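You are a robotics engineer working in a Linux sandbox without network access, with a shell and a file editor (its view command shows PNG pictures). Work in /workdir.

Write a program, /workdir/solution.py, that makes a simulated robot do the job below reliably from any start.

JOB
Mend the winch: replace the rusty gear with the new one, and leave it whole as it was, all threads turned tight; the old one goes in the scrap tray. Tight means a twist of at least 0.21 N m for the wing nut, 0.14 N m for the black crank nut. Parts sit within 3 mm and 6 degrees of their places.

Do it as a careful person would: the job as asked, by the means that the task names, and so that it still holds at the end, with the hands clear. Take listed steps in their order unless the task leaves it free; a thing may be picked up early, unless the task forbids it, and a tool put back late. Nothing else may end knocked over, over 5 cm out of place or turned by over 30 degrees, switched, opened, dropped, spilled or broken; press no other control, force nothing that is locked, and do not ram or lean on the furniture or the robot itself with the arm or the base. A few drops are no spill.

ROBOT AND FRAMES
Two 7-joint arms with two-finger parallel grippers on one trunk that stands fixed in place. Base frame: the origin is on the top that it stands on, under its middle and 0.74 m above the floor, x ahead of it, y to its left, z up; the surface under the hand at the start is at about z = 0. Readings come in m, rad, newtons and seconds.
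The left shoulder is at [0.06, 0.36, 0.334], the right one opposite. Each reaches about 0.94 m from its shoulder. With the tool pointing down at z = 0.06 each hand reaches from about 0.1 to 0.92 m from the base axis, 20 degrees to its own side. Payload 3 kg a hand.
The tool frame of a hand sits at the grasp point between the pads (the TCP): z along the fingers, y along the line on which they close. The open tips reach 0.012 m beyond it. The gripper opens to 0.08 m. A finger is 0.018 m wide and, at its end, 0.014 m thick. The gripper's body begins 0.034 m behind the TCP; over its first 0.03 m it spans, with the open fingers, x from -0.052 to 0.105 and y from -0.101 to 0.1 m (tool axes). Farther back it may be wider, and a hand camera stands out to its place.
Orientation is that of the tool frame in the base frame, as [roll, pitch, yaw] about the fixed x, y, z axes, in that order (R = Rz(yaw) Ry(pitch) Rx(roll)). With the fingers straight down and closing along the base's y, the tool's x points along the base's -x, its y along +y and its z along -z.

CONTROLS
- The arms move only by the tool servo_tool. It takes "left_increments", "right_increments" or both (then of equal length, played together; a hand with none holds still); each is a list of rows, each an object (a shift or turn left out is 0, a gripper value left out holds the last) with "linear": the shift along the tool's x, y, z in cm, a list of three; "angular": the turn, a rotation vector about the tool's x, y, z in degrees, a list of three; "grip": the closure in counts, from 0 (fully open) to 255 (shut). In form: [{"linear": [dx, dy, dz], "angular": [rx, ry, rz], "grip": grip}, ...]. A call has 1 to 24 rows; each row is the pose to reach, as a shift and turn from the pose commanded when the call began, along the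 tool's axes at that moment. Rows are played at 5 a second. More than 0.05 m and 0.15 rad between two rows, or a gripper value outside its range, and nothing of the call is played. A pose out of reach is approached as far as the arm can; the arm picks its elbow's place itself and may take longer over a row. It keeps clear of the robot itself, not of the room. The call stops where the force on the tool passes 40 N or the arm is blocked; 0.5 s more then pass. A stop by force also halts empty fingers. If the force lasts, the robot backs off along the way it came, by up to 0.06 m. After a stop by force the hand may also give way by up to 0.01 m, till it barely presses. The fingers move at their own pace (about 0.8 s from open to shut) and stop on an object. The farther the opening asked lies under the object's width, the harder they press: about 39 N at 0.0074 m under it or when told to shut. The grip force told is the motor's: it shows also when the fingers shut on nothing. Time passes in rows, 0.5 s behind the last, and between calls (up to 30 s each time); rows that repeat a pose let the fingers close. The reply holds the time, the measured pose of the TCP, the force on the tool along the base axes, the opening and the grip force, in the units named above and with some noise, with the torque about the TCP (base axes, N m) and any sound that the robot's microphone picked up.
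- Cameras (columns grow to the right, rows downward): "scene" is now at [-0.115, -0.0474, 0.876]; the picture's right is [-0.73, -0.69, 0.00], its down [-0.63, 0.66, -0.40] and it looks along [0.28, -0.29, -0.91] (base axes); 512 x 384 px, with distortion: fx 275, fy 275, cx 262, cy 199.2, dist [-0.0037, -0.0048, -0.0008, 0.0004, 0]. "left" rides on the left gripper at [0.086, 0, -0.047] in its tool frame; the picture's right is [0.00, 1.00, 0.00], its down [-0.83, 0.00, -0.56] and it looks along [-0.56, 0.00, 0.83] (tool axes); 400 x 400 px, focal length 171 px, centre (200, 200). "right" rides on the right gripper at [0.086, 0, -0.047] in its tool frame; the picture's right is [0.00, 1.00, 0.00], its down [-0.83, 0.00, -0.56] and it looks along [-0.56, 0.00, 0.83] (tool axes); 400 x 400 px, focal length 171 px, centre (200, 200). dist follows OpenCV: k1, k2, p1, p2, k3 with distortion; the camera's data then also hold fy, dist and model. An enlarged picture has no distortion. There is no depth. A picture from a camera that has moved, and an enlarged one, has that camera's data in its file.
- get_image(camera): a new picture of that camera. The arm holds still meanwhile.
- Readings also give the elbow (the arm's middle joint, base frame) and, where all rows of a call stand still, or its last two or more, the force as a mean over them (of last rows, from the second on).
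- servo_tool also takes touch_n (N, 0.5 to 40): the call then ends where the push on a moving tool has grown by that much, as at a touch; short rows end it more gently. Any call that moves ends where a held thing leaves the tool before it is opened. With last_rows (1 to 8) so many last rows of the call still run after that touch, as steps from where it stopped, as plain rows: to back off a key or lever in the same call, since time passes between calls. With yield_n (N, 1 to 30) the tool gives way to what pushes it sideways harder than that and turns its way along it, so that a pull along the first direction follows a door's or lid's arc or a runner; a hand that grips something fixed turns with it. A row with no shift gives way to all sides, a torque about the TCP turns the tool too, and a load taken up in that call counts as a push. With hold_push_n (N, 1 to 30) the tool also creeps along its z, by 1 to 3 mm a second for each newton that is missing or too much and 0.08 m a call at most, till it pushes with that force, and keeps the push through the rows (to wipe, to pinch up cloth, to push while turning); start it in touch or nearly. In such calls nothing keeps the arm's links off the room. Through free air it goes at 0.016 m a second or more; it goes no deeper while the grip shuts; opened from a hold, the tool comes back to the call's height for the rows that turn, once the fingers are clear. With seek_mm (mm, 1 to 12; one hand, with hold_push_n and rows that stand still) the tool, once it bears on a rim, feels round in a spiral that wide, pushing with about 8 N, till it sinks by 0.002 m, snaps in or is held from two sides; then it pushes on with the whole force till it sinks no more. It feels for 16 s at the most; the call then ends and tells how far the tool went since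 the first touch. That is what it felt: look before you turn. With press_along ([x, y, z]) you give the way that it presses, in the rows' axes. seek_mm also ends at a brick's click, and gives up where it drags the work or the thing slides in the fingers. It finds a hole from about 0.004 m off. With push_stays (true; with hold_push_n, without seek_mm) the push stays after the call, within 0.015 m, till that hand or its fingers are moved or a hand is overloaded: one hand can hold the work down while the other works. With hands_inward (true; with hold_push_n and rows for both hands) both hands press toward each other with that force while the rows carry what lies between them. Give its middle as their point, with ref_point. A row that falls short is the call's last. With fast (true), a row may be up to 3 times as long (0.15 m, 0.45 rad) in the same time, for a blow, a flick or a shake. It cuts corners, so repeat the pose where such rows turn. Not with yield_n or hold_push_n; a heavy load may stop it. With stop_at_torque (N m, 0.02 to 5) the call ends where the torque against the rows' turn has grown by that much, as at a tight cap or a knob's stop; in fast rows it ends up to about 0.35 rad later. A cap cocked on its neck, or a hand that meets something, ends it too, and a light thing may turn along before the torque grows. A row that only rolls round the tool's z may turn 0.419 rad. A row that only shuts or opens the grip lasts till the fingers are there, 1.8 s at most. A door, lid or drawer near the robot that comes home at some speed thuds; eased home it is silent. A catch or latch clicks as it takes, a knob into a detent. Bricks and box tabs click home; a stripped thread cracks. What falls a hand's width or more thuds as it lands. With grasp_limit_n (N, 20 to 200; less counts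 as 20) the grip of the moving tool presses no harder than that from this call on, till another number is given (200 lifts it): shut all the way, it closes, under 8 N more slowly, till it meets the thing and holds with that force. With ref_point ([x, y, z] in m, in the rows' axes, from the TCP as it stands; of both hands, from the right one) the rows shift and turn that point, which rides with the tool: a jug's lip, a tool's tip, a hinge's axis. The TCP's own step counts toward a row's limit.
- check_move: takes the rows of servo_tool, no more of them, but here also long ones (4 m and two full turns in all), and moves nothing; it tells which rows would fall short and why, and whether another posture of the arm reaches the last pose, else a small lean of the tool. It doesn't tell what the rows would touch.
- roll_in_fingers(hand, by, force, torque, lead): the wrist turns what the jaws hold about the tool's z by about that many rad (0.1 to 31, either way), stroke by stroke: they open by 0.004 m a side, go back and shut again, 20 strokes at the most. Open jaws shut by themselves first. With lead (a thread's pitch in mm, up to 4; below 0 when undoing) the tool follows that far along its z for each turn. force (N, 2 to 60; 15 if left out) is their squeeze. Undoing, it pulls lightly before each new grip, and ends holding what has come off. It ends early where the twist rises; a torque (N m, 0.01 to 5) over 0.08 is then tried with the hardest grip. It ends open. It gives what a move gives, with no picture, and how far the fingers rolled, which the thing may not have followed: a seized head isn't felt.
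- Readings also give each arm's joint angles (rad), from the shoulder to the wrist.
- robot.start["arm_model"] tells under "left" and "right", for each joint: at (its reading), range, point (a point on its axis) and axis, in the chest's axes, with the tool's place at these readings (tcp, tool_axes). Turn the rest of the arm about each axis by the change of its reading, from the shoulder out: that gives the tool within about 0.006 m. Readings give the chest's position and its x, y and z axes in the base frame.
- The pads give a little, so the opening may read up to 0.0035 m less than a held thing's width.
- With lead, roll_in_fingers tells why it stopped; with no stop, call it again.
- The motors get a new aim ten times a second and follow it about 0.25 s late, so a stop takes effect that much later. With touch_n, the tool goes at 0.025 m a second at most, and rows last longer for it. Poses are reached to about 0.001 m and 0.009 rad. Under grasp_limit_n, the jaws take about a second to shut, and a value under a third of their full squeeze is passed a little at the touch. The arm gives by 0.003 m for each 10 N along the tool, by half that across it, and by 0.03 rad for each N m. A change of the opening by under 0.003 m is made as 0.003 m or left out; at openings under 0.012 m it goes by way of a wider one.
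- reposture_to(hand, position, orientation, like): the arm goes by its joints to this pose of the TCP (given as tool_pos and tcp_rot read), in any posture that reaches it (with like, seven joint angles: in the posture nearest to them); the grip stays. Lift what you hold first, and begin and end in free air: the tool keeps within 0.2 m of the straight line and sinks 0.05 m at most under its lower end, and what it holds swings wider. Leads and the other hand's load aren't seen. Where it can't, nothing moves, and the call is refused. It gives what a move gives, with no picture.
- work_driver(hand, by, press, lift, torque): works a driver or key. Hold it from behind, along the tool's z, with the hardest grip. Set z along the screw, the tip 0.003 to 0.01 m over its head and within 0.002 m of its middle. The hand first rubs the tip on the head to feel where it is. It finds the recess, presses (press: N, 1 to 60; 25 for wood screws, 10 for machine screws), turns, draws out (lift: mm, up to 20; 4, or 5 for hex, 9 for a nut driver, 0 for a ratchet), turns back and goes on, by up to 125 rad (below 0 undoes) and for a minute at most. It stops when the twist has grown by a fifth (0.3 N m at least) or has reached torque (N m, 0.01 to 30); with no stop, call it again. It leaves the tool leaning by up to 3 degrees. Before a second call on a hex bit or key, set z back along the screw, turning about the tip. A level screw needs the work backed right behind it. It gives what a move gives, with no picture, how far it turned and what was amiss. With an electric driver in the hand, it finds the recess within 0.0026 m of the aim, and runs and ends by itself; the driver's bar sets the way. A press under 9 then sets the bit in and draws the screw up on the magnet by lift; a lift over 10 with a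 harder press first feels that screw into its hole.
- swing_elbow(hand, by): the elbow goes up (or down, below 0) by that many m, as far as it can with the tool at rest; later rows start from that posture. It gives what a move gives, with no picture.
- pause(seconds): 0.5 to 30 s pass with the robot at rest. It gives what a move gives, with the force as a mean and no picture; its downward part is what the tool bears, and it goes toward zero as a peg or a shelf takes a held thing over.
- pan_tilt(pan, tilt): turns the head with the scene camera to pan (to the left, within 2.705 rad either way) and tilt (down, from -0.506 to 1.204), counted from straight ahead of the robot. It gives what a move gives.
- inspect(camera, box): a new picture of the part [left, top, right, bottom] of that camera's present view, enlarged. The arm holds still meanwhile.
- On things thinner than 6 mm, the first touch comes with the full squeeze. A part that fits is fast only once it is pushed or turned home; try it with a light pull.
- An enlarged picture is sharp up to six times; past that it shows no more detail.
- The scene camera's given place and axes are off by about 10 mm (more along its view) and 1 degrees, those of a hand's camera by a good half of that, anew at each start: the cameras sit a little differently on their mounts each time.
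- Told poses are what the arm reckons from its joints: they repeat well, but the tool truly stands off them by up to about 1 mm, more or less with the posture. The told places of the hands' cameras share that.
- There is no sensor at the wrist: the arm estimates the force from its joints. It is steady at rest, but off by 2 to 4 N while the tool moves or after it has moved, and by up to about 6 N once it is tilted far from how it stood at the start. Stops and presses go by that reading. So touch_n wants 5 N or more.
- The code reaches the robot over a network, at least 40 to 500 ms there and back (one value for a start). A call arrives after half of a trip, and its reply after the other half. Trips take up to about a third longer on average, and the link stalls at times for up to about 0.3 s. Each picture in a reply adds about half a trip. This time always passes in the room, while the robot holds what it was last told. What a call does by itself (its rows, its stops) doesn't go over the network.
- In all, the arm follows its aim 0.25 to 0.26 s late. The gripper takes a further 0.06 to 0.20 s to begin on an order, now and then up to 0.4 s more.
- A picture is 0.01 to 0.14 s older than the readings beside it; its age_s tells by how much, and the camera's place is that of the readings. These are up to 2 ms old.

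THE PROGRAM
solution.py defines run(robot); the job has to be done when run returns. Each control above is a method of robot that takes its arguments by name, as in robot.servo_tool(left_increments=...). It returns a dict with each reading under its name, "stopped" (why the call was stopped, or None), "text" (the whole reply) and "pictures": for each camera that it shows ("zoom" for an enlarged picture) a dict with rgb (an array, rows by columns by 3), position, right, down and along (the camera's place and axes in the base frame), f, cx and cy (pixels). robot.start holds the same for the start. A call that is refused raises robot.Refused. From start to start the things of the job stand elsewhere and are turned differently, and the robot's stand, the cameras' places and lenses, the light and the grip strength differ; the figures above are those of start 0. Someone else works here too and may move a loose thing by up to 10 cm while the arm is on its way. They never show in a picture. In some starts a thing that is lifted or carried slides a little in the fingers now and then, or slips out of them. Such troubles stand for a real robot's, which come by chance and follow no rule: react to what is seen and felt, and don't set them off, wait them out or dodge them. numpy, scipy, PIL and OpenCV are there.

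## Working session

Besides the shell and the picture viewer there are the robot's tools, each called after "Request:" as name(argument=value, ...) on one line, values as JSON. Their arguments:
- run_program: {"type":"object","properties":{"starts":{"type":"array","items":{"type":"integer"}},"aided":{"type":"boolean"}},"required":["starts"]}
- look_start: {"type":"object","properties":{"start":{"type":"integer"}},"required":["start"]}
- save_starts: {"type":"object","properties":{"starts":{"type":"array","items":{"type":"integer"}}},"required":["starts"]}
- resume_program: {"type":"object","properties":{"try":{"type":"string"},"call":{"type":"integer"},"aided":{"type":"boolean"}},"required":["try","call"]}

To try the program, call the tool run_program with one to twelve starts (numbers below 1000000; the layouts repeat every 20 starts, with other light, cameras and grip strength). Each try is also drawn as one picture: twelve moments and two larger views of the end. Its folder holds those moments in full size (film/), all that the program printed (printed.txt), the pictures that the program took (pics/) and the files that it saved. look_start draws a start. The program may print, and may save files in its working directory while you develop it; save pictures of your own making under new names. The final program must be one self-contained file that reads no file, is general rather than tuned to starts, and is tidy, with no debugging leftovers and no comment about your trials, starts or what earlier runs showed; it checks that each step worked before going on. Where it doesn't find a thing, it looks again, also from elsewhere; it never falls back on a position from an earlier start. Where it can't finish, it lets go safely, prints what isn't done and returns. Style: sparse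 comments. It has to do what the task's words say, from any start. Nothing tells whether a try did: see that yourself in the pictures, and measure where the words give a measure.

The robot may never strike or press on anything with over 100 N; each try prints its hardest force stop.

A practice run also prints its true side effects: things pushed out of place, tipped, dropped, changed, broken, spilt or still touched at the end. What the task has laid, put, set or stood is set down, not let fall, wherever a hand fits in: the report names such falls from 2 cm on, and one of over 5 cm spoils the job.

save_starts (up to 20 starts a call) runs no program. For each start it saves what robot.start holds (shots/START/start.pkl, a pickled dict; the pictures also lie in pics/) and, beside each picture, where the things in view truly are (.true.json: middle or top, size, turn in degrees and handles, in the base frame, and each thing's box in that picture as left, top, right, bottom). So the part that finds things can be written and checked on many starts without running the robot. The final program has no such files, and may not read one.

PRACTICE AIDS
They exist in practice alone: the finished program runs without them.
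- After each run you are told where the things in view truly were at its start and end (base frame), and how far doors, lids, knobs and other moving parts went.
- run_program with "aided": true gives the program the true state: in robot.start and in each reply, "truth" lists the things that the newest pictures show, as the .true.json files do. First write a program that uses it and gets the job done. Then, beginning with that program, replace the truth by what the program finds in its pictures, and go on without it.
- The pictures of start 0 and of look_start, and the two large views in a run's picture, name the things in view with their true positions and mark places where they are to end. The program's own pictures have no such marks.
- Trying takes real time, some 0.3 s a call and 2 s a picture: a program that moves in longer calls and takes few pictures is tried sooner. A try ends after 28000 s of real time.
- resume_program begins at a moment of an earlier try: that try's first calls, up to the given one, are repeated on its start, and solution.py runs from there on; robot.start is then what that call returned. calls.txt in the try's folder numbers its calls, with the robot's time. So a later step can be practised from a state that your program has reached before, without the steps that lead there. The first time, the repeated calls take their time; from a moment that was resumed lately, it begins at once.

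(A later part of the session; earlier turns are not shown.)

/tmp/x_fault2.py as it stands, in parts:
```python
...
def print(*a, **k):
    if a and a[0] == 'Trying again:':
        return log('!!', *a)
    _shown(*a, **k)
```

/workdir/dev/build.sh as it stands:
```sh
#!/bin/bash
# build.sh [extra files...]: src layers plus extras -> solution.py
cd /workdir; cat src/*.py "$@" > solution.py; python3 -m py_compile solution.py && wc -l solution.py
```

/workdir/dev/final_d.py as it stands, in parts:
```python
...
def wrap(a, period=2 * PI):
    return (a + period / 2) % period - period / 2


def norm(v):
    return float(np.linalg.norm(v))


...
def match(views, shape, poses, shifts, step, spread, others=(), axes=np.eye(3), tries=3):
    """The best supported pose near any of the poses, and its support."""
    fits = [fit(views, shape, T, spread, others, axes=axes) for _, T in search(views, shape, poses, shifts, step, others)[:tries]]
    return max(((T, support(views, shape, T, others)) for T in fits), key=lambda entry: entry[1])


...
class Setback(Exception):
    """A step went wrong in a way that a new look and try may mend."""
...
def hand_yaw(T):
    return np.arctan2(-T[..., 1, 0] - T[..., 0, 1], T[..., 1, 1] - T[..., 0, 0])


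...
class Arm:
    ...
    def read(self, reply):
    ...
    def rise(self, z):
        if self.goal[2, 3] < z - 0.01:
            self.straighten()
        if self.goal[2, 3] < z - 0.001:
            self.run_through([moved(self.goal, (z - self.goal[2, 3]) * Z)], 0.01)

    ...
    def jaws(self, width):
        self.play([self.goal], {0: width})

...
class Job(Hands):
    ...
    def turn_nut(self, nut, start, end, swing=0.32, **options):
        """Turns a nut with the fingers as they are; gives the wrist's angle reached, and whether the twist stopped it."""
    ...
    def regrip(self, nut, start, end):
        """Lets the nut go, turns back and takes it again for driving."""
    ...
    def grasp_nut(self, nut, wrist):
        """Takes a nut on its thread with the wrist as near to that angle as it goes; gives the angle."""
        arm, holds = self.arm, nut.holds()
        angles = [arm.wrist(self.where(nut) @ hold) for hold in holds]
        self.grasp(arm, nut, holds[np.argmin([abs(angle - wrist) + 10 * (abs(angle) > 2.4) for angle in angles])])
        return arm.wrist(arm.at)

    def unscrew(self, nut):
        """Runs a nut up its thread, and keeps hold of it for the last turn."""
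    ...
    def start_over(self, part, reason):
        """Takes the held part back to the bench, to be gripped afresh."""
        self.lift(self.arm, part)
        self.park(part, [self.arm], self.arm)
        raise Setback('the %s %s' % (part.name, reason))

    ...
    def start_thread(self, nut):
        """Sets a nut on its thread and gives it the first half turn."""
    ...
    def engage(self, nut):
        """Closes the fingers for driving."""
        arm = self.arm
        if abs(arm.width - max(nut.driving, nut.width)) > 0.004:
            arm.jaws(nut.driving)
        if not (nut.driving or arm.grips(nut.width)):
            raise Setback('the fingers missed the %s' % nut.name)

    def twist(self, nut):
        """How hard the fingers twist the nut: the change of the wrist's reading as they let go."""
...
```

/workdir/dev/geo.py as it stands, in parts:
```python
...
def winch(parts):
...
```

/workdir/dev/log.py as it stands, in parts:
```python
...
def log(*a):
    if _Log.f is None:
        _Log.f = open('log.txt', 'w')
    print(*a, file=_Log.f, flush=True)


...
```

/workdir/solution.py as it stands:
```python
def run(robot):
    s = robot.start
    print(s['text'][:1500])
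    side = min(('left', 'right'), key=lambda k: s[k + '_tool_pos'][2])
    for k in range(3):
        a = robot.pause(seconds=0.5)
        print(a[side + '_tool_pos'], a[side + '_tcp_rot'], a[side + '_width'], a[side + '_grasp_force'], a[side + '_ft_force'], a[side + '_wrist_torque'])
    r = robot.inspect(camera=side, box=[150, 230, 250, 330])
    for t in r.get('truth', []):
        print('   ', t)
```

Request:
resume_program(try="108_start497", call=482, aided=true)

```text
start 497: the program ran to its end; ended at 1026 s after 4 calls; force stops 0; side effects: winch wing is still touched; picture: runs/110_start497/film.png
truly, at the start (base frame, m): winch frame middle [0.297, 0.178, 0.055], turned -73.0 degrees; new gear middle [0.429, -0.031, 0.044], turned 134.0 degrees; winch cover plate middle [0.297, 0.178, 0.06], turned -73.0 degrees; winch crank middle [0.339, 0.161, 0.106], turned -73.0 degrees; wing nut middle [0.274, 0.251, 0.067], turned -73.0 degrees; wing nut middle [0.319, 0.106, 0.067], turned -73.0 degrees; black crank nut middle [0.305, 0.151, 0.108], turned -73.0 degrees; rusty gear middle [0.305, 0.151, 0.056], turned -73.0 degrees; winch scrap top [0.194, -0.086, 0.004], turned -137.0 degrees; leaflet middle [0.585, 0.08, 0.133], turned -86.0 degrees; oil can middle [0.63, 0.48, 0.093], turned -75.0 degrees
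truly, at the end (base frame, m): winch frame middle [0.306, 0.146, 0.055], turned -73.0 degrees; new gear middle [0.315, 0.118, 0.056], turned 170.0 degrees; winch cover plate middle [0.306, 0.146, 0.06], turned -72.0 degrees; winch crank middle [0.425, -0.16, 0.024], turned -91.0 degrees; wing nut middle [0.284, 0.218, 0.068], turned 12.0 degrees; black crank nut middle [0.33, 0.321, 0.008], turned -147.0 degrees; rusty gear middle [0.21, -0.071, 0.048], turned -46.0 degrees; winch scrap top [0.194, -0.086, 0.004], turned -137.0 degrees; leaflet middle [0.585, 0.08, 0.133], turned -86.0 degrees; scrap tray middle [0.194, -0.086, 0.018], turned -137.0 degrees; oil can middle [0.63, 0.48, 0.093], turned -75.0 degrees
-0.069, 0.324, 0.632]
right_tool_pos: [0.2827, 0.2176, 0.0822]
right_tcp_rot: [-3.141, -0.006, -0.284]
right_ft_force: [1.7, -0.3, 0.6]
right_mean force: [1.49, -0.52, 0.75]
right_wrist_torque: [0.22, 0.3, 0.2]
right_width: 0.013
right_grasp_force: 10.0
right_joint angles: [1.232, 0.576, -0.03, 1.948, 0.019, 0.618, -1.665]
right_elbow: [0.1421, -0.1329, 0.5539]
chest position: [0.0002, -0.0002, 0.334]
chest axes: [[1.0, 0.0, 0.0], [0.0, 1.0, 0.0], [0.0, 0.0, 1.0]]
head pan, tilt: [0.335, 1.199]
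[0.2827, 0.2176, 0.0822] [-3.141, -0.006, -0.284] 0.0128 9.7 [1.5, -0.5, 0.6] [0.21, 0.29, 0.2]
[0.2827, 0.2176, 0.0822] [-3.141, -0.006, -0.284] 0.0128 10.1 [1.5, -0.6, 1.0] [0.21, 0.25, 0.19]
[0.2827, 0.2176, 0.0822] [-3.141, -0.006, -0.284] 0.0128 8.9 [1.2, -0.6, 0.9] [0.22, 0.2, 0.19]
    {'name': 'winch frame', 'centre': [0.306, 0.146, 0.055], 'size': [0.19, 0.1, 0.11], 'yaw': -73.0, 'tilt': 0, 'foot_top_z': [0.0, 0.11]}
    {'name': 'new gear', 'centre': [0.315, 0.118, 0.056], 'size': [0.03, 0.03, 0.087], 'yaw': 170.0, 'tilt': 0, 'foot_top_z': [0.012, 0.099]}
    {'name': 'winch cover plate', 'centre': [0.306, 0.146, 0.06], 'size': [0.184, 0.052, 0.012], 'yaw': -72.0, 'tilt': 0, 'foot_top_z': [0.054, 0.066]}
    {'name': 'winch crank', 'centre': [0.425, -0.16, 0.024], 'size': [0.029, 0.102, 0.048], 'yaw': -91.0, 'tilt': 0, 'foot_top_z': [0.0, 0.048]}
    {'name': 'wing nut', 'centre': [0.284, 0.218, 0.068], 'size': [0.033, 0.015, 0.019], 'yaw': 12.0, 'tilt': 0, 'foot_top_z': [0.058, 0.077]}
    {'name': 'wing nut', 'centre': [0.431, -0.26, 0.01], 'size': [0.033, 0.015, 0.019], 'yaw': -120.0, 'tilt': 0, 'foot_top_z': [0.0, 0.019]}
    {'name': 'black crank nut', 'centre': [0.33, 0.321, 0.008], 'size': [0.03, 0.03, 0.016], 'yaw': -147.0, 'tilt': 0, 'foot_top_z': [0.0, 0.016]}
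    {'name': 'rusty gear', 'centre': [0.21, -0.071, 0.048], 'size': [0.03, 0.03, 0.087], 'yaw': -46.0, 'tilt': 0, 'foot_top_z': [0.004, 0.091]}
    {'name': 'winch scrap', 'top': [0.194, -0.086, 0.004], 'size': [0.144, 0.114], 'yaw': -137.0}
    {'name': 'leaflet', 'centre': [0.585, 0.08, 0.133], 'size': [0.42, 0.193, 0.265], 'yaw': -86.0, 'tilt': 0, 'foot_top_z': [0.0, 0.265]}
    {'name': 'scrap tray', 'centre': [0.194, -0.086, 0.018], 'size': [0.15, 0.12, 0.035], 'yaw': -137.0, 'tilt': 0, 'foot_top_z': [0.0, 0.035]}
    {'name': 'oil can', 'centre': [0.63, 0.48, 0.093], 'size': [0.186, 0.078, 0.186], 'yaw': -75.0, 'tilt': 0, 'foot_top_z': [0.0, 0.186], 'handles': [[0.654, 0.392, 0.06]]}
```

```bash
cd /workdir && cat > /tmp/x_probe.py <<'EOF'
def run(robot):
    s = robot.start
    side = min(('left', 'right'), key=lambda k: s[k + '_tool_pos'][2])
    key = side + '_increments'

    def show(tag):
        a = robot.pause(seconds=0.5)
        r = robot.inspect(camera=side, box=[150, 190, 250, 290])
        ang = [t['yaw'] for t in r.get('truth', []) if t['name'] == 'wing nut' and t['centre'][2] > 0.05]
        print(tag, a[side + '_tool_pos'], a[side + '_tcp_rot'][2], 'w', a[side + '_width'], 'g', a[side + '_grasp_force'], a[side + '_ft_force'], a[side + '_wrist_torque'][2], ang)
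    show('start')
    for k in range(8):
        robot.servo_tool(**{key: [{'angular': [0, 0, 0.8]}]})
        show(k)
EOF
cp /tmp/x_probe.py solution.py
```

```text
(no output)
```

Request:
resume_program(try="108_start497", call=482, aided=true)

```text
start 497: the program ran to its end; ended at 1045 s after 26 calls; force stops 0; side effects: winch wing is still touched; picture: runs/111_start497/film.png
truly, at the start (base frame, m): winch frame middle [0.297, 0.178, 0.055], turned -73.0 degrees; new gear middle [0.429, -0.031, 0.044], turned 134.0 degrees; winch cover plate middle [0.297, 0.178, 0.06], turned -73.0 degrees; winch crank middle [0.339, 0.161, 0.106], turned -73.0 degrees; wing nut middle [0.274, 0.251, 0.067], turned -73.0 degrees; wing nut middle [0.319, 0.106, 0.067], turned -73.0 degrees; black crank nut middle [0.305, 0.151, 0.108], turned -73.0 degrees; rusty gear middle [0.305, 0.151, 0.056], turned -73.0 degrees; winch scrap top [0.194, -0.086, 0.004], turned -137.0 degrees; leaflet middle [0.585, 0.08, 0.133], turned -86.0 degrees; oil can middle [0.63, 0.48, 0.093], turned -75.0 degrees
truly, at the end (base frame, m): winch frame middle [0.306, 0.146, 0.055], turned -73.0 degrees; new gear middle [0.315, 0.118, 0.056], turned 170.0 degrees; winch cover plate middle [0.306, 0.146, 0.06], turned -72.0 degrees; winch crank middle [0.425, -0.16, 0.024], turned -91.0 degrees; wing nut middle [0.284, 0.218, 0.068], turned 7.0 degrees; black crank nut middle [0.33, 0.321, 0.008], turned -147.0 degrees; rusty gear middle [0.21, -0.071, 0.048], turned -46.0 degrees; winch scrap top [0.194, -0.086, 0.004], turned -137.0 degrees; leaflet middle [0.585, 0.08, 0.133], turned -86.0 degrees; scrap tray middle [0.194, -0.086, 0.018], turned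 -137.0 degrees; oil can middle [0.63, 0.48, 0.093], turned -75.0 degrees
start [0.2827, 0.2176, 0.0822] -0.284 w 0.0128 g 9.7 [1.5, -0.5, 0.6] 0.2 [12.0]
0 [0.2828, 0.2175, 0.0823] -0.297 w 0.013 g 9.7 [1.6, 2.5, -0.3] 0.23 [12.0]
1 [0.2828, 0.2175, 0.0823] -0.311 w 0.013 g 10.0 [1.1, 2.7, -0.2] 0.33 [11.0]
2 [0.2827, 0.2175, 0.0823] -0.326 w 0.013 g 10.3 [1.4, 3.1, -0.4] 0.3 [10.0]
3 [0.2828, 0.2175, 0.0823] -0.335 w 0.013 g 10.2 [-0.5, 1.5, 0.5] 0.27 [10.0]
4 [0.2827, 0.2175, 0.0823] -0.353 w 0.0132 g 10.8 [1.3, 3.2, 0.0] 0.29 [9.0]
5 [0.2827, 0.2175, 0.0823] -0.369 w 0.0132 g 11.1 [1.3, 2.8, 0.2] 0.16 [8.0]
6 [0.2828, 0.2176, 0.0823] -0.379 w 0.0132 g 11.3 [-0.9, 1.5, 0.6] 0.11 [8.0]
7 [0.2827, 0.2175, 0.0823] -0.396 w 0.0134 g 11.8 [1.1, 2.9, -0.7] 0.16 [7.0]
```

```bash
cd /workdir && cat > /tmp/x_tight.py <<'EOF'
def run(robot):
    s = robot.start
    side = min(('left', 'right'), key=lambda k: s[k + '_tool_pos'][2])
    key = side + '_increments'
    w0 = 0.021

    def grip(w):
        return int(round(255 * (1 - w / 0.08)))

    def truth():
        r = robot.inspect(camera=side, box=[150, 190, 250, 290])
        return [t['yaw'] for t in r.get('truth', []) if t['name'] in ('wing nut', 'winch frame') and t['centre'][2] > 0.05]

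    def snd(r):
        return [l for l in r['text'].splitlines() if 'sound' in l or 'crack' in l or 'heard' in l]

    robot.servo_tool(**{key: [{'grip': grip(w0)}]})
    for k in range(24):
        r0 = robot.servo_tool(**{key: [{'grip': grip(w0 - 0.007)}]})
        r1 = robot.servo_tool(**{key: [{'angular': [0, 0, 1.4]}, {'angular': [0, 0, 2.8]}]})
        a = robot.pause(seconds=0.5)
        r2 = robot.servo_tool(**{key: [{'grip': grip(w0)}]})
        b = robot.pause(seconds=0.5)
        ta, tb = a[side + '_wrist_torque'][2], b[side + '_wrist_torque'][2]
        print(k, 'w', a[side + '_width'], 'g', a[side + '_grasp_force'], 'yaw', a[side + '_tcp_rot'][2], b[side + '_tcp_rot'][2], ta, tb, 'tw %.2f' % (ta - tb), truth(), sum(map(snd, (r0, r1, a, r2, b)), []))
EOF
cp /tmp/x_tight.py solution.py
```

```text
(no output)
```

Request:
resume_program(try="108_start497", call=482, aided=true)

```text
start 497: the program ran to its end; ended at 1197 s after 145 calls; force stops 0; side effects: none; picture: runs/112_start497/film.png
truly, at the start (base frame, m): winch frame middle [0.297, 0.178, 0.055], turned -73.0 degrees; new gear middle [0.429, -0.031, 0.044], turned 134.0 degrees; winch cover plate middle [0.297, 0.178, 0.06], turned -73.0 degrees; winch crank middle [0.339, 0.161, 0.106], turned -73.0 degrees; wing nut middle [0.274, 0.251, 0.067], turned -73.0 degrees; wing nut middle [0.319, 0.106, 0.067], turned -73.0 degrees; black crank nut middle [0.305, 0.151, 0.108], turned -73.0 degrees; rusty gear middle [0.305, 0.151, 0.056], turned -73.0 degrees; winch scrap top [0.194, -0.086, 0.004], turned -137.0 degrees; leaflet middle [0.585, 0.08, 0.133], turned -86.0 degrees; oil can middle [0.63, 0.48, 0.093], turned -75.0 degrees
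truly, at the end (base frame, m): winch frame middle [0.306, 0.146, 0.055], turned -73.0 degrees; new gear middle [0.315, 0.118, 0.056], turned 170.0 degrees; winch cover plate middle [0.306, 0.145, 0.06], turned -73.0 degrees; winch crank middle [0.425, -0.16, 0.024], turned -91.0 degrees; wing nut middle [0.284, 0.218, 0.067], turned -45.0 degrees; black crank nut middle [0.33, 0.321, 0.008], turned -147.0 degrees; rusty gear middle [0.21, -0.071, 0.048], turned -46.0 degrees; winch scrap top [0.194, -0.086, 0.004], turned -137.0 degrees; leaflet middle [0.585, 0.08, 0.133], turned -86.0 degrees; scrap tray middle [0.194, -0.086, 0.018], turned -137.0 degrees; oil can middle [0.63, 0.48, 0.093], turned -75.0 degrees
0 w 0.0145 g 0.1 yaw -0.34 -0.34 -0.11 -0.11 tw 0.00 [-73.0, -7.0] []
1 w 0.0145 g 0.1 yaw -0.391 -0.391 -0.09 -0.09 tw 0.00 [-73.0, -7.0] []
2 w 0.0145 g 0.1 yaw -0.442 -0.442 -0.09 -0.08 tw -0.01 [-73.0, -7.0] []
3 w 0.0145 g 0.1 yaw -0.489 -0.489 -0.05 -0.05 tw 0.00 [-73.0, -7.0] []
4 w 0.0145 g 0.0 yaw -0.539 -0.539 -0.09 -0.07 tw -0.02 [-73.0, -7.0] []
5 w 0.0145 g 0.0 yaw -0.586 -0.586 -0.09 -0.09 tw 0.00 [-73.0, -7.0] []
6 w 0.0145 g 0.1 yaw -0.633 -0.633 -0.14 -0.1 tw -0.04 [-73.0, -7.0] []
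7 w 0.0139 g 0.0 yaw -0.683 -0.683 -0.02 -0.03 tw 0.01 [-73.0, -17.0] []
8 w 0.0139 g 0.2 yaw -0.733 -0.733 -0.07 -0.07 tw 0.00 [-73.0, -17.0] []
9 w 0.0139 g 0.1 yaw -0.78 -0.78 -0.07 -0.07 tw 0.00 [-73.0, -17.0] []
10 w 0.0143 g 1.2 yaw -0.827 -0.827 0.05 0.03 tw 0.02 [-73.0, -17.0] []
11 w 0.0113 g 41.0 yaw -0.852 -0.88 0.7 -0.11 tw 0.81 [-73.0, -23.0] []
12 w 0.0143 g 0.6 yaw -0.93 -0.93 -0.12 -0.13 tw 0.01 [-73.0, -23.0] []
13 w 0.0126 g 41.1 yaw -0.948 -0.974 0.79 -0.08 tw 0.87 [-73.0, -25.0] []
14 w 0.0128 g 41.2 yaw -1.002 -1.028 0.84 0.08 tw 0.76 [-73.0, -28.0] []
15 w 0.0122 g 32.7 yaw -1.028 -1.046 0.7 0.0 tw 0.70 [-73.0, -31.0] []
16 w 0.0137 g 16.8 yaw -1.087 -1.096 0.45 0.1 tw 0.35 [-73.0, -31.0] []
17 w 0.013 g 40.8 yaw -1.112 -1.14 0.82 -0.1 tw 0.92 [-73.0, -34.0] []
18 w 0.0143 g 18.7 yaw -1.164 -1.173 0.22 -0.28 tw 0.50 [-73.0, -35.0] []
19 w 0.0132 g 32.5 yaw -1.176 -1.204 0.77 -0.01 tw 0.78 [-73.0, -37.0] []
20 w 0.0124 g 32.3 yaw -1.197 -1.224 0.82 0.06 tw 0.76 [-73.0, -40.0] []
21 w 0.0126 g 41.4 yaw -1.243 -1.269 0.7 -0.03 tw 0.73 [-73.0, -42.0] []
22 w 0.0134 g 41.3 yaw -1.295 -1.321 0.82 0.02 tw 0.80 [-73.0, -43.0] []
23 w 0.013 g 31.8 yaw -1.325 -1.346 0.61 -0.05 tw 0.66 [-73.0, -45.0] []
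```

```bash
cd /workdir && cp dev/final_d.py solution.py; for d in runs/10[4578]_*; do echo "$d $(grep -o 'tight: [0-9.]*' $d/printed.txt | cut -d' ' -f2 | tr '\n' ' ')"; done; cat dev/log.py; ls runs | cut -c1-3 | uniq -c | tail -45 | tr '\n' ' '
```

```text
runs/104_start450 0.55 0.73 0.48 
runs/104_start451 0.84 0.59 0.47 
runs/104_start452 0.44 0.55 0.63 
runs/104_start453 0.44 0.53 0.75 
runs/104_start454 0.44 0.93 0.65 
runs/104_start455 0.48 0.51 0.61 
runs/104_start456 0.43 0.67 0.44 
runs/104_start457 0.43 0.47 0.76 
runs/104_start458 0.49 0.47 0.49 
runs/104_start459 0.85 0.84 0.44 
runs/104_start460 0.59 0.76 0.48 
runs/104_start461 0.48 0.78 0.51 
runs/105_start462 0.48 0.85 0.43 
runs/105_start463 0.44 0.50 0.56 
runs/105_start464 0.46 0.55 0.51 
runs/105_start465 
runs/105_start466 0.53 0.64 0.44 
runs/105_start467 0.52 0.85 0.53 
runs/105_start468 0.47 0.84 0.48 
runs/105_start469 0.44 0.47 0.68 
runs/105_start472 0.48 0.83 0.45 
runs/105_start477 0.54 0.43 0.44 
runs/105_start478 0.54 0.54 0.43 
runs/105_start479 0.61 0.83 0.59 
runs/107_start480 0.59 0.70 0.44 
runs/107_start481 0.45 0.69 0.46 
runs/107_start482 0.69 0.55 0.46 
runs/107_start483 0.47 0.55 0.62 
runs/107_start484 0.44 0.62 0.55 
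runs/107_start485 0.68 0.77 0.63 
runs/107_start486 0.69 0.55 0.52 
runs/107_start487 0.64 0.57 0.51 
runs/107_start488 0.76 0.59 0.59 
runs/107_start489 0.45 0.85 0.49 
runs/107_start490 0.68 0.67 0.46 
runs/107_start491 0.69 0.47 0.47 
runs/108_start492 0.67 0.48 0.59 
runs/108_start493 0.67 0.65 0.59 
runs/108_start494 0.52 0.45 0.62 
runs/108_start495 0.74 0.49 0.45 
runs/108_start496 0.48 0.55 0.61 
runs/108_start497 0.44 0.50 0.73 
runs/108_start498 0.76 0.61 0.57 
runs/108_start499 0.62 0.75 0.56 
runs/108_start503 0.51 0.47 0.76 
runs/108_start505 
runs/108_start507 0.44 0.51 0.58 
runs/108_start518 0.45 0.44 0.43 


# ---- development tail: logging and checkpoints ----
import pickle as _pickle, os as _os, traceback as _tb, time as _time
np.set_printoptions(precision=2, suppress=True, linewidth=220)
RESUME = None


class _Log:
    f = None
    calls = 0
    truth = {}
    pic = 0


def log(*a):
    if _Log.f is None:
        _Log.f = open('log.txt', 'w')
    print(*a, file=_Log.f, flush=True)


_print = print


def print(*a, **k):
    if 'file' not in k:
        log('!!', *a)
    _print(*a, **k)


def _pp(T):
    return '[%.1f %.1f %.1f] yaw %.1f lean %.1f' % (*(T[:3, 3] * 1000), math.degrees(heading(T)), math.degrees(lean(T)))


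class _Proxy:
    def __init__(self, robot):
        self._r, self.start, self.Refused = robot, robot.start, robot.Refused

    def __getattr__(self, name):
        def call(**kw):
            r = getattr(self._r, name)(**kw)
            _Log.calls += 1
            side = 'left' if 'left_increments' in kw or kw.get('hand') == 'left' or kw.get('camera') == 'left' else 'right' if name != 'pause' else _Log.side
            _Log.side = side
            opts = {k: (len(v) if k.endswith('increments') else round(v, 3) if isinstance(v, float) else v) for k, v in kw.items()}
            if name == 'pause' and not _Log.every:
                _Log.reply = r
                return r
            s = '  #%d %s %s' % (_Log.calls, name, ' '.join('%s=%s' % (k[:5], v) for k, v in opts.items()))
            if name == 'check_move':
                s += ' ' + r['text'][:160]
            elif side + '_tool_pos' in r and name not in ('inspect', 'get_image'):
                T = pose(r[side + '_tool_pos'], Rotation.from_euler('xyz', r[side + '_tcp_rot']).as_matrix())
                q = r[side + '_joint angles']
                s += ' t%.0f %s f%s tq %.2f w %.1f q3 %.2f q7 %.2f q2 %.2f ey %.2f' % (r['clock'], _pp(T @ FLIP), np.array(r[side + '_ft_force']).round(0), r[side + '_wrist_torque'][2], r[side + '_width'] * 1000, q[2], q[6], q[1], r[side + '_elbow'][1])
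                if r['stopped']:
                    s += ' STOP ' + r['stopped'].replace('the force on the tool changed by as much as was asked', 'touch').replace("the commanded pose now lies on the row's line, as far along as the tool got", 'line').replace('stopped in ', '')[:150]
                s += ''.join(' | ' + l for l in r['text'].split('\n') if not l.startswith(('left', 'right', 'chest', 'head', 'clock', 'stopped', 'truth', 'stops so far')) and l.strip())[:200]
            log(s)
            job = _Log.job
            for arm in job.arms if job and name == 'servo_tool' else ():
                if arm.held and arm.side == side:
                    want = T @ arm.held.in_hand
                    c = arm.held.shape.corners()
                    mid = apply(want, (c.min(0) + c.max(0)) / 2)
                    ts = [t for t in r.get('truth', []) if 'centre' in t and arm.held.name.split()[0] in t['name'] and arm.held.name.split()[-1] == t['name'].split()[-1]]
                    if ts:
                        t = min(ts, key=lambda t: norm(np.array(t['centre']) - mid))
                        d = T[:3, :3].T @ (np.array(t['centre']) - mid) * 1000
                        if norm(d) > 2.5 or abs(t['tilt'] - math.degrees(lean(want))) > 2:
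                            log('        SLID?', t['name'], d.round(1), 'tilt', t['tilt'], 'vs %.1f' % math.degrees(lean(want)))
            seen = {}
            for t in r.get('truth', []):
                if 'centre' in t and any(k in t['name'] for k in ('winch', 'gear', 'nut', 'tray')):
                    seen.setdefault(t['name'], []).append(t)
            for n, ts in seen.items():
                now = ' & '.join('%s y%s t%s z%s' % (t['centre'], t['yaw'], t['tilt'], t['foot_top_z'][0]) for t in ts)
                if now != _Log.truth.get(n) and (name != 'servo_tool' or r['stopped'] or _Log.every):
                    _Log.truth[n] = now
                    log('        T', n, now)
            return r
        return call


_Log.every, _Log.side, _Log.job = False, 'right', None
_match = match


def match(views, shape, poses, *a, **k):
    t = _time.time()
    T, q = _match(views, shape, poses, *a, **k)
    log('     match n%d %s q %.2f (%.1fs)' % (len(shape.edges), _pp(T), q, _time.time() - t))
    return T, q


_support = support


def support(views, shape, T, others=()):
    q = _support(views, shape, T, others)
    if __import__('sys')._getframe(1).f_code.co_name == 'trace_held':
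        log('     nominal q %.2f' % q, _pp(T))
    return q


_reconcile = reconcile


def reconcile(views, shape, poses):
    T = _reconcile(views, shape, poses)
    log('     reconciled', _pp(T), ['%.2f/%.2f' % (_support([v], shape, T), _support([v], v.fingers, v.tool)) for v in views])
    return T


def _trace(cls, name):
    inner = getattr(cls, name)

    def outer(self, *a, **k):
        log('   >', name, *[x.name if isinstance(x, Thing) else x.side if isinstance(x, Arm) else '%.4f' % x if isinstance(x, float) else '' for x in a])
        before = name == 'trace_held' and a[0].held.in_hand
        r = inner(self, *a, **k)
        if name == 'trace_held':
            h = inverse(a[0].held.in_hand) @ FLIP
            d = a[0].held.in_hand @ inverse(before)
            log('     hold', _pp(h), 'slid %s' % r, 'change', d[:3, 3] * 1000, np.degrees(turn_vector(d[:3, :3])), 'world', _pp(a[0].at @ a[0].held.in_hand))
        if name == 'twist':
            log('     twist %.2f at %.0f' % (r, math.degrees(a[0].undone)))
        if name == 'calibrate':
            log('     mount', self.arm.mount.error * 1000, _pp(self.winch.pose))
        if name == 'second_look':
            log('     second %.2f' % r[0], _pp(r[1]))
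        if name in ('choose', 'plan_slide'):
            log('     plan', r and (r[0].side, _pp(r[1] @ FLIP), _pp(r[2])))
        return r
    setattr(cls, name, outer)


for _n in 'choose plan_slide grasp lift set_down trace_held trace_fitted align slide_winch park find recover push_home calibrate twist start_thread on_seat guesses second_look start_over give_up drag draw_back'.split():
    if hasattr(Job, _n):
        _trace(Job, _n)
_do = Job.do


def _state(job):
    import copy
    robot = job.robot
    job.robot = job.arms[0].robot = job.arms[1].robot = None
    mod = __import__('sys').modules
    try:
        return _dump(job)
    finally:
        job.robot = job.arms[0].robot = job.arms[1].robot = robot


class _P(_pickle.Pickler):
    def persistent_id(self, o):
        if isinstance(o, type) and globals().get(o.__name__) is o and o.__name__ in ('Job', 'Arm', 'Mount', 'Bench', 'Shape', 'Thing', 'Part', 'Nut', 'CapNut', 'Winch'):
            return o.__name__


class _U(_pickle.Unpickler):
    def persistent_load(self, n):
        return globals()[n]


def _dump(o):
    import io, zlib
    b = io.BytesIO()
    _P(b).dump(o)
    return zlib.compress(b.getvalue())


def _logged_do(self, step, *parts):
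    _Log.step += 1
    _Log.job = self
    if _Log.step <= _Log.skip:
        return
    log('== step', _Log.step, step.__name__, *[p.name for p in parts], 'after call', _Log.calls)
    open('job%02d.bin' % _Log.step, 'wb').write(_state(self))
    return _do(self, step, *parts)


Job.do = _logged_do
_Log.step = _Log.skip = 0
_run, _init = run, Job.__init__


def _resumed_init(self, robot):
    import io, zlib
    self.__dict__.update(_U(io.BytesIO(zlib.decompress(RESUME[0]))).load().__dict__)
    self.robot = self.arms[0].robot = self.arms[1].robot = robot
    _Log.skip, _Log.calls = RESUME[1] - 1, RESUME[2]
    self.tray.__dict__.update({k: v for k, v in Thing('scrap tray', {'red': tray_shape()}, PI).__dict__.items() if k not in ('pose', 'lost')})
    self.winch.__dict__.update({k: v for k, v in Winch([]).__dict__.items() if k in ('pieces', 'colour', 'mark', 'frame')})
    for a, b in zip([self.old, self.new] + self.stack, [gear('rusty gear', 'rust'), gear('new gear', 'gold'), cover_plate(), wing_nut(-STUD), wing_nut(STUD), crank(), black_nut()]):
        a.__dict__.update({k: v for k, v in b.__dict__.items() if k not in ('pose', 'lost', 'seat', 'in_hand', 'undone')})
    self.winch.rebuild()
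    self.winch.faint, self.winch.stray, self.knob.__class__ = 0.0, False, CapNut
    for arm in self.arms:
        arm.bumps, arm.hampered = 0, False
    self.chance = np.random.default_rng(0)
    self.shunned, self.missed = [], []
    _Log.job = self


def run(robot):
    if RESUME:
        Job.__init__ = _resumed_init
    try:
        _run(_Proxy(robot))
    except Exception:
        log(_tb.format_exc())
        print(_tb.format_exc()[-600:])
    print('steps', _Log.step)
      1 068       1 069      12 070       1 071       1 072       1 073      12 074       1 075       1 076       1 077       1 078      12 079       1 080      12 081       1 082       1 083       1 084      12 085       3 086       1 087       1 088       1 089       1 090      12 091       1 092      12 093      12 094       1 095       1 096       1 097       1 098       1 099       1 100      12 101       1 102       1 103      12 104      12 105       1 106      12 107      12 108       1 109       1 110       1 111       1 112 
```

```bash
cd /workdir && python3 - <<'EOF'
import glob,re
for f in sorted(glob.glob('runs/0[79]*/log.txt')+glob.glob('runs/101*/log.txt')):
    out=[];cur=None
    for l in open(f):
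        if l.startswith('== step'):
            cur=[l.split('screw_on')[1].split('after')[0].strip()[:5]] if 'screw_on' in l else None
            if cur: out.append(cur)
        m=re.match(r'\s+twist (\S+) at (\S+)',l)
        if m and cur: cur.append('%d@%s'%(round(float(m[1])*100),m[2]))
    if f[5:8] in ('091','093','101'):
        for c in out:
            print(f[5:17], c[0], len(c)-1, ' '.join(c[1:][-11:]))
EOF
```

```text
091_start328 wing  12 1@3 -1@-3 0@-10 28@-17 28@-20 25@-23 1@-26 0@-29 0@-32 2@-38 43@-45
091_start328 wing  11 5@10 1@3 0@-3 31@-10 -1@-13 0@-16 1@-19 -1@-26 0@-33 0@-40 76@-46
091_start328 black 3 12@10 17@3 52@1
091_start337 wing  6 2@10 0@3 1@-3 -1@-10 0@-17 57@-24
091_start337 wing  19 8@-45 25@-52 27@-54 35@-57 42@-60 31@-63 30@-66 41@-69 11@-72 35@-74 55@-77
091_start337 black 12 23@7 11@5 17@2 25@-1 33@-4 31@-7 16@-10 15@-13 10@-15 37@-18 43@-21
091_start338 wing  0 
091_start340 wing  13 1@-3 14@-10 27@-17 2@-20 2@-23 2@-26 0@-33 0@-40 5@-46 34@-53 58@-56
091_start340 wing  11 5@10 3@3 3@-3 2@-10 7@-17 1@-24 1@-31 1@-38 9@-45 19@-52 90@-54
091_start340 black 9 15@10 6@3 24@-3 15@-6 27@-9 14@-12 25@-15 30@-18 43@-21
091_start341 wing  15 2@-5 18@-12 1@-15 24@-18 6@-21 29@-23 -1@-26 0@-29 0@-32 1@-39 64@-46
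091_start341 wing  10 3@10 1@3 0@-3 24@-10 -24@-13 0@-16 -1@-18 0@-25 5@-32 46@-39
091_start341 black 4 9@10 8@3 9@-3 58@-10
091_start342 wing  9 -3@10 -1@3 1@-3 1@-10 27@-17 3@-20 1@-23 0@-26 68@-33
091_start342 wing  7 9@10 0@3 2@-3 14@-10 1@-17 -4@-24 48@-31
091_start342 black 11 16@10 20@7 20@5 23@2 22@-1 30@-4 22@-7 19@-10 27@-13 35@-15 60@-18
091_start343 wing  11 2@10 9@3 -2@-3 22@-10 0@-13 0@-16 1@-19 2@-26 0@-33 1@-40 45@-46
091_start343 wing  12 5@3 17@-3 -2@-6 1@-9 -1@-12 26@-19 -2@-22 0@-25 0@-28 0@-34 46@-41
091_start343 black 12 23@7 26@5 20@2 26@-1 41@-4 42@-7 42@-10 35@-13 30@-15 28@-18 26@-21
091_start344 wing  14 19@-10 7@-13 24@-16 1@-19 0@-22 1@-25 0@-32 0@-38 6@-45 31@-52 47@-55
091_start344 wing  12 7@3 1@-3 21@-10 17@-13 -1@-16 0@-19 3@-22 0@-29 3@-36 7@-42 83@-49
091_start344 black 7 14@10 19@3 25@1 25@-2 13@-5 33@-8 53@-11
091_start345 wing  9 1@10 5@3 0@-3 1@-10 1@-17 1@-24 7@-31 41@-38 47@-41
091_start345 wing  9 1@10 6@3 -1@-3 0@-10 0@-17 1@-24 0@-31 42@-38 47@-41
091_start345 black 6 11@10 18@3 40@1 36@-2 29@-5 49@-8
091_start346 wing  8 3@10 -1@3 -1@-3 1@-10 0@-17 0@-24 1@-31 58@-38
091_start346 wing  13 0@-3 -1@-10 8@-17 4@-24 38@-31 1@-34 0@-37 1@-40 5@-46 35@-53 44@-56
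091_start346 black 12 21@7 24@5 26@2 35@-1 33@-4 41@-7 17@-10 25@-13 35@-15 41@-18 72@-21
091_start347 wing  10 12@10 -1@3 0@-3 0@-10 0@-17 1@-24 2@-31 1@-38 0@-45 65@-52
091_start347 wing  0 
091_start349 wing  10 2@10 6@3 1@-3 3@-10 25@-17 0@-20 0@-23 18@-26 3@-29 50@-32
091_start349 wing  9 2@10 -1@3 0@-3 1@-10 32@-17 0@-20 0@-23 0@-26 43@-33
091_start349 black 5 27@10 23@7 20@5 0@2 56@-1
093_start350 wing  14 22@-10 7@-13 0@-16 27@-19 27@-22 -1@-25 -1@-28 0@-30 3@-37 37@-44 58@-47
093_start350 wing  18 -1@-38 1@-45 19@-52 3@-54 32@-57 0@-60 2@-62 0@-65 16@-72 40@-75 47@-78
093_start350 black 6 4@10 14@3 22@-3 16@-6 38@-9 57@-12
093_start351 wing  10 -1@10 2@3 1@-3 2@-10 -1@-17 0@-24 -1@-31 3@-38 36@-45 45@-48
093_start351 wing  10 1@10 6@3 -1@-3 2@-10 35@-17 34@-20 -2@-23 -6@-26 0@-29 51@-36
093_start351 black 4 13@10 23@3 21@1 55@-2
093_start352 wing  11 1@10 0@3 1@-3 25@-10 7@-13 25@-16 -2@-19 1@-22 0@-25 3@-32 43@-38
093_start352 wing  7 1@10 8@3 2@-3 1@-10 2@-17 4@-24 46@-31
093_start352 black 12 17@7 25@5 19@2 36@-1 25@-4 28@-7 16@-10 3@-13 29@-15 32@-18 54@-21
093_start353 wing  11 0@10 -4@3 -5@-3 2@-10 9@-17 -1@-24 1@-31 41@-38 -2@-41 5@-44 82@-46
093_start353 wing  8 4@10 -1@3 1@-3 1@-10 -1@-17 1@-24 3@-31 54@-38
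093_start353 black 9 16@10 19@7 19@5 15@2 23@-1 31@-4 3@-7 39@-10 65@-13
093_start354 wing  10 3@10 10@3 0@-3 0@-10 26@-17 33@-20 1@-23 0@-26 -2@-29 74@-36
093_start354 wing  10 3@10 0@3 0@-3 -1@-10 30@-17 0@-20 1@-23 0@-26 7@-33 52@-40
093_start354 black 8 15@10 15@3 20@-3 19@-6 8@-9 28@-12 33@-15 51@-18
093_start355 wing  9 11@10 0@3 3@-3 16@-10 0@-13 1@-16 0@-19 0@-26 51@-33
093_start355 wing  11 4@10 1@3 0@-3 0@-10 0@-17 -1@-24 1@-31 38@-38 38@-41 36@-44 59@-46
093_start355 black 15 33@-1 35@-4 25@-7 38@-10 25@-13 18@-15 35@-18 29@-21 12@-24 19@-27 21@-30
093_start356 wing  10 5@10 -1@3 3@-3 18@-10 22@-13 -1@-16 -1@-19 0@-22 4@-29 48@-36
093_start356 wing  11 3@10 1@3 0@-3 20@-10 18@-13 23@-16 6@-19 0@-22 17@-25 -1@-28 55@-30
093_start356 black 15 22@-1 22@-4 33@-7 29@-10 39@-13 35@-15 19@-18 22@-21 18@-24 20@-27 45@-30
093_start357 wing  9 4@10 0@3 0@-3 0@-10 1@-17 1@-24 -6@-31 9@-38 48@-45
093_start357 wing  12 -1@3 8@-3 15@-10 15@-12 25@-19 0@-22 2@-25 1@-28 1@-35 -2@-42 74@-49
093_start357 black 2 22@10 48@7
093_start358 wing  15 0@-17 0@-24 20@-31 1@-34 21@-37 38@-40 0@-42 -1@-45 1@-48 6@-55 50@-62
093_start358 wing  8 4@10 10@3 10@-3 -1@-10 1@-17 0@-24 0@-31 65@-38
093_start358 black 6 11@10 14@3 35@-3 36@-6 36@-9 44@-12
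093_start359 wing  12 1@3 1@-3 19@-10 5@-13 -1@-16 28@-19 29@-22 1@-25 1@-28 1@-30 55@-37
093_start359 wing  12 0@3 11@-3 16@-10 0@-13 17@-16 40@-19 -1@-22 0@-25 0@-28 -2@-34 54@-41
093_start359 black 6 20@10 18@7 31@5 23@2 30@-1 55@-4
093_start367 wing  9 3@10 0@3 -1@-3 14@-10 9@-17 0@-24 1@-31 -1@-38 83@-45
093_start367 wing  12 0@3 -3@-3 27@-10 6@-13 30@-16 38@-19 35@-22 0@-25 0@-28 5@-30 46@-37
093_start367 black 12 12@7 7@5 16@2 9@-1 0@-4 27@-7 28@-10 23@-13 41@-15 42@-18 52@-21
093_start368 wing  11 7@10 2@3 1@-3 16@-10 22@-13 -1@-16 -6@-19 0@-22 0@-29 1@-36 84@-42
093_start368 wing  10 4@10 26@3 2@1 1@-2 0@-5 1@-12 0@-19 -1@-26 10@-33 50@-40
093_start368 black 4 7@10 21@3 42@1 77@-2
101_start429 wing  12 -1@3 1@-3 13@-10 -1@-17 -2@-24 36@-31 -3@-34 -2@-37 -1@-40 41@-46 59@-49
101_start429 wing  7 1@10 0@3 5@-3 -2@-10 1@-17 0@-24 71@-31
101_start429 black 11 23@10 23@7 22@5 17@2 25@-1 27@-4 14@-7 24@-10 32@-13 39@-15 78@-18
101_start430 wing  14 -1@-10 4@-17 0@-24 -5@-26 17@-33 0@-36 -1@-39 1@-42 5@-49 41@-56 52@-59
101_start430 wing  13 -1@-3 -1@-10 26@-17 33@-20 35@-23 0@-25 1@-28 0@-31 2@-38 42@-45 47@-47
101_start430 black 9 24@10 15@7 16@5 23@2 22@-1 32@-4 23@-7 23@-10 47@-13
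101_start431 wing  27 0@-100 0@-107 1@-113 0@-120 0@-127 0@-134 -1@-141 35@-148 0@-151 -1@-154 70@-156
101_start431 wing  12 1@3 1@-3 1@-10 11@-17 39@-24 22@-27 0@-30 5@-33 0@-36 5@-42 57@-49
101_start431 black 5 24@10 13@7 14@5 32@2 43@-1
101_start434 wing  10 4@10 10@3 0@-3 1@-10 -1@-17 0@-24 1@-31 2@-38 37@-45 48@-48
101_start434 wing  0 
101_start435 wing  15 32@-17 24@-20 20@-23 38@-26 38@-29 27@-32 -2@-34 -1@-37 3@-40 42@-47 52@-50
101_start435 wing  10 8@10 1@3 -5@-3 16@-10 4@-13 3@-16 -1@-19 -2@-26 7@-33 46@-40
101_start435 black 4 26@10 28@7 13@5 45@2
101_start436 wing  26 7@-93 -1@-100 0@-107 29@-113 35@-116 32@-119 -2@-122 1@-125 4@-128 -2@-135 86@-142
101_start436 wing  27 3@-100 -2@-107 3@-113 -1@-120 -1@-127 -1@-134 -1@-141 1@-148 0@-155 1@-162 74@-168
101_start436 black 7 14@10 18@3 34@1 37@-2 37@-5 30@-8 45@-11
101_start437 wing  8 3@10 0@3 1@-3 2@-10 1@-17 6@-24 29@-31 45@-34
101_start437 wing  13 10@-3 23@-10 1@-13 21@-16 0@-19 1@-22 0@-25 0@-32 1@-38 30@-45 84@-48
101_start437 black 5 17@10 4@7 5@5 13@2 49@-5
101_start439 wing  9 3@10 9@3 11@-3 0@-10 25@-17 0@-20 1@-23 1@-26 63@-33
101_start439 wing  11 3@10 6@3 0@-3 0@-10 37@-17 25@-20 1@-23 1@-26 -1@-29 -2@-36 44@-42
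101_start439 black 4 2@10 8@3 6@-3 46@-10
101_start440 wing  11 9@10 1@3 16@-3 -1@-6 0@-9 0@-12 2@-19 2@-26 -2@-33 0@-40 104@-46
101_start440 wing  16 -6@-12 -7@-19 0@-26 -2@-33 1@-40 1@-46 12@-53 0@-60 0@-67 23@-74 81@-74
101_start440 black 7 17@10 13@7 18@5 12@2 39@-1 34@-4 44@-7
101_start441 wing  11 2@10 1@3 -1@-3 0@-10 -1@-17 1@-24 -1@-31 -2@-38 0@-45 3@-52 48@-58
101_start441 wing  12 9@3 0@-3 24@-10 1@-13 2@-16 31@-19 1@-22 1@-25 0@-28 0@-34 80@-41
101_start441 black 9 12@10 16@3 23@1 31@-2 25@-5 36@-8 11@-11 31@-14 64@-17
```

```bash
cd /workdir && cat > /tmp/x_more.py <<'EOF'


def _twist(self, nut):
    arm = self.arm
    a = self.robot.pause(seconds=0.5)
    arm.read(a)
    A, loaded = arm.at, arm.twist
    arm.jaws(nut.opening + 0.007)
    b = self.robot.pause(seconds=0.5)
    arm.read(b)
    here = arm.at[:3, 3]
    yaws = {t['name'].split()[-1]: t['yaw'] for t in b.get('truth', []) if 'centre' in t and (
        t['name'] in ('winch frame', 'winch crank') or 'nut' in t['name'] and norm((np.array(t['centre']) - here)[:2]) < 0.01)}
    log('     TW %s at %.0f tw %.2f (%.2f %.2f) g %.0f w %.1f dyaw %.1f dp %.1f %s' % (
        nut.name[:5], math.degrees(nut.undone), loaded - arm.twist, loaded, arm.twist, a[arm.side + '_grasp_force'], a[arm.side + '_width'] * 1000,
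        1000 * wrap(hand_yaw(A) - hand_yaw(arm.at)), 1000 * norm((A - arm.at)[:3, 3]), yaws))
    return loaded - arm.twist


def _screw_on(self, nut):
    arm = self.arm
    if nut in self.winch.fitted and nut.undone > THREAD - STROKE:
        self.unscrew(nut)
    if nut in self.winch.fitted:
        wrist = self.grasp_nut(nut, STROKE)
    else:
        self.start_thread(nut)
        wrist = -STROKE
    twists, stopped, limit = [0.0], False, min(nut.undone, 0) - 1.5 * PI
    while max(twists[:-10] + [0]) < FIRM and sum(twist > nut.tight + 0.05 for twist in twists) < 24:
        if nut.undone < limit:
            raise Setback('the %s does not get tight' % nut.name)
        if wrist < 0.1 - STROKE:
            self.regrip(nut, wrist, wrist + PI)
            wrist += PI
        self.engage(nut)
        if nut.undone > 0.5 and twists[-1] < 0.1 and not stopped:
            wrist, stopped = self.turn_nut(nut, wrist, max(wrist - nut.undone + 0.3, -STROKE), stop_at_torque=0.45)
        else:
            step = 0.05 if stopped or max(twists[-3:]) > 0.15 else 0.12
            wrist, stopped = self.turn_nut(nut, wrist, wrist - step, 0.06)
            twists.append(self.twist(nut))
    arm.rise(arm.goal[2, 3] + 0.03)
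    if nut.undone > THREAD / 3:
        self.unscrew(nut)
        self.start_over(nut, 'jammed on its thread')
    print('The %s is tight: %.2f N m.' % (nut.name, max(twists)))


_screw_on.__name__ = 'screw_on'
Job.twist, Job.screw_on = _twist, _screw_on
EOF
dev/build.sh dev/log.py /tmp/x_more.py
```

```text
2356 solution.py
```

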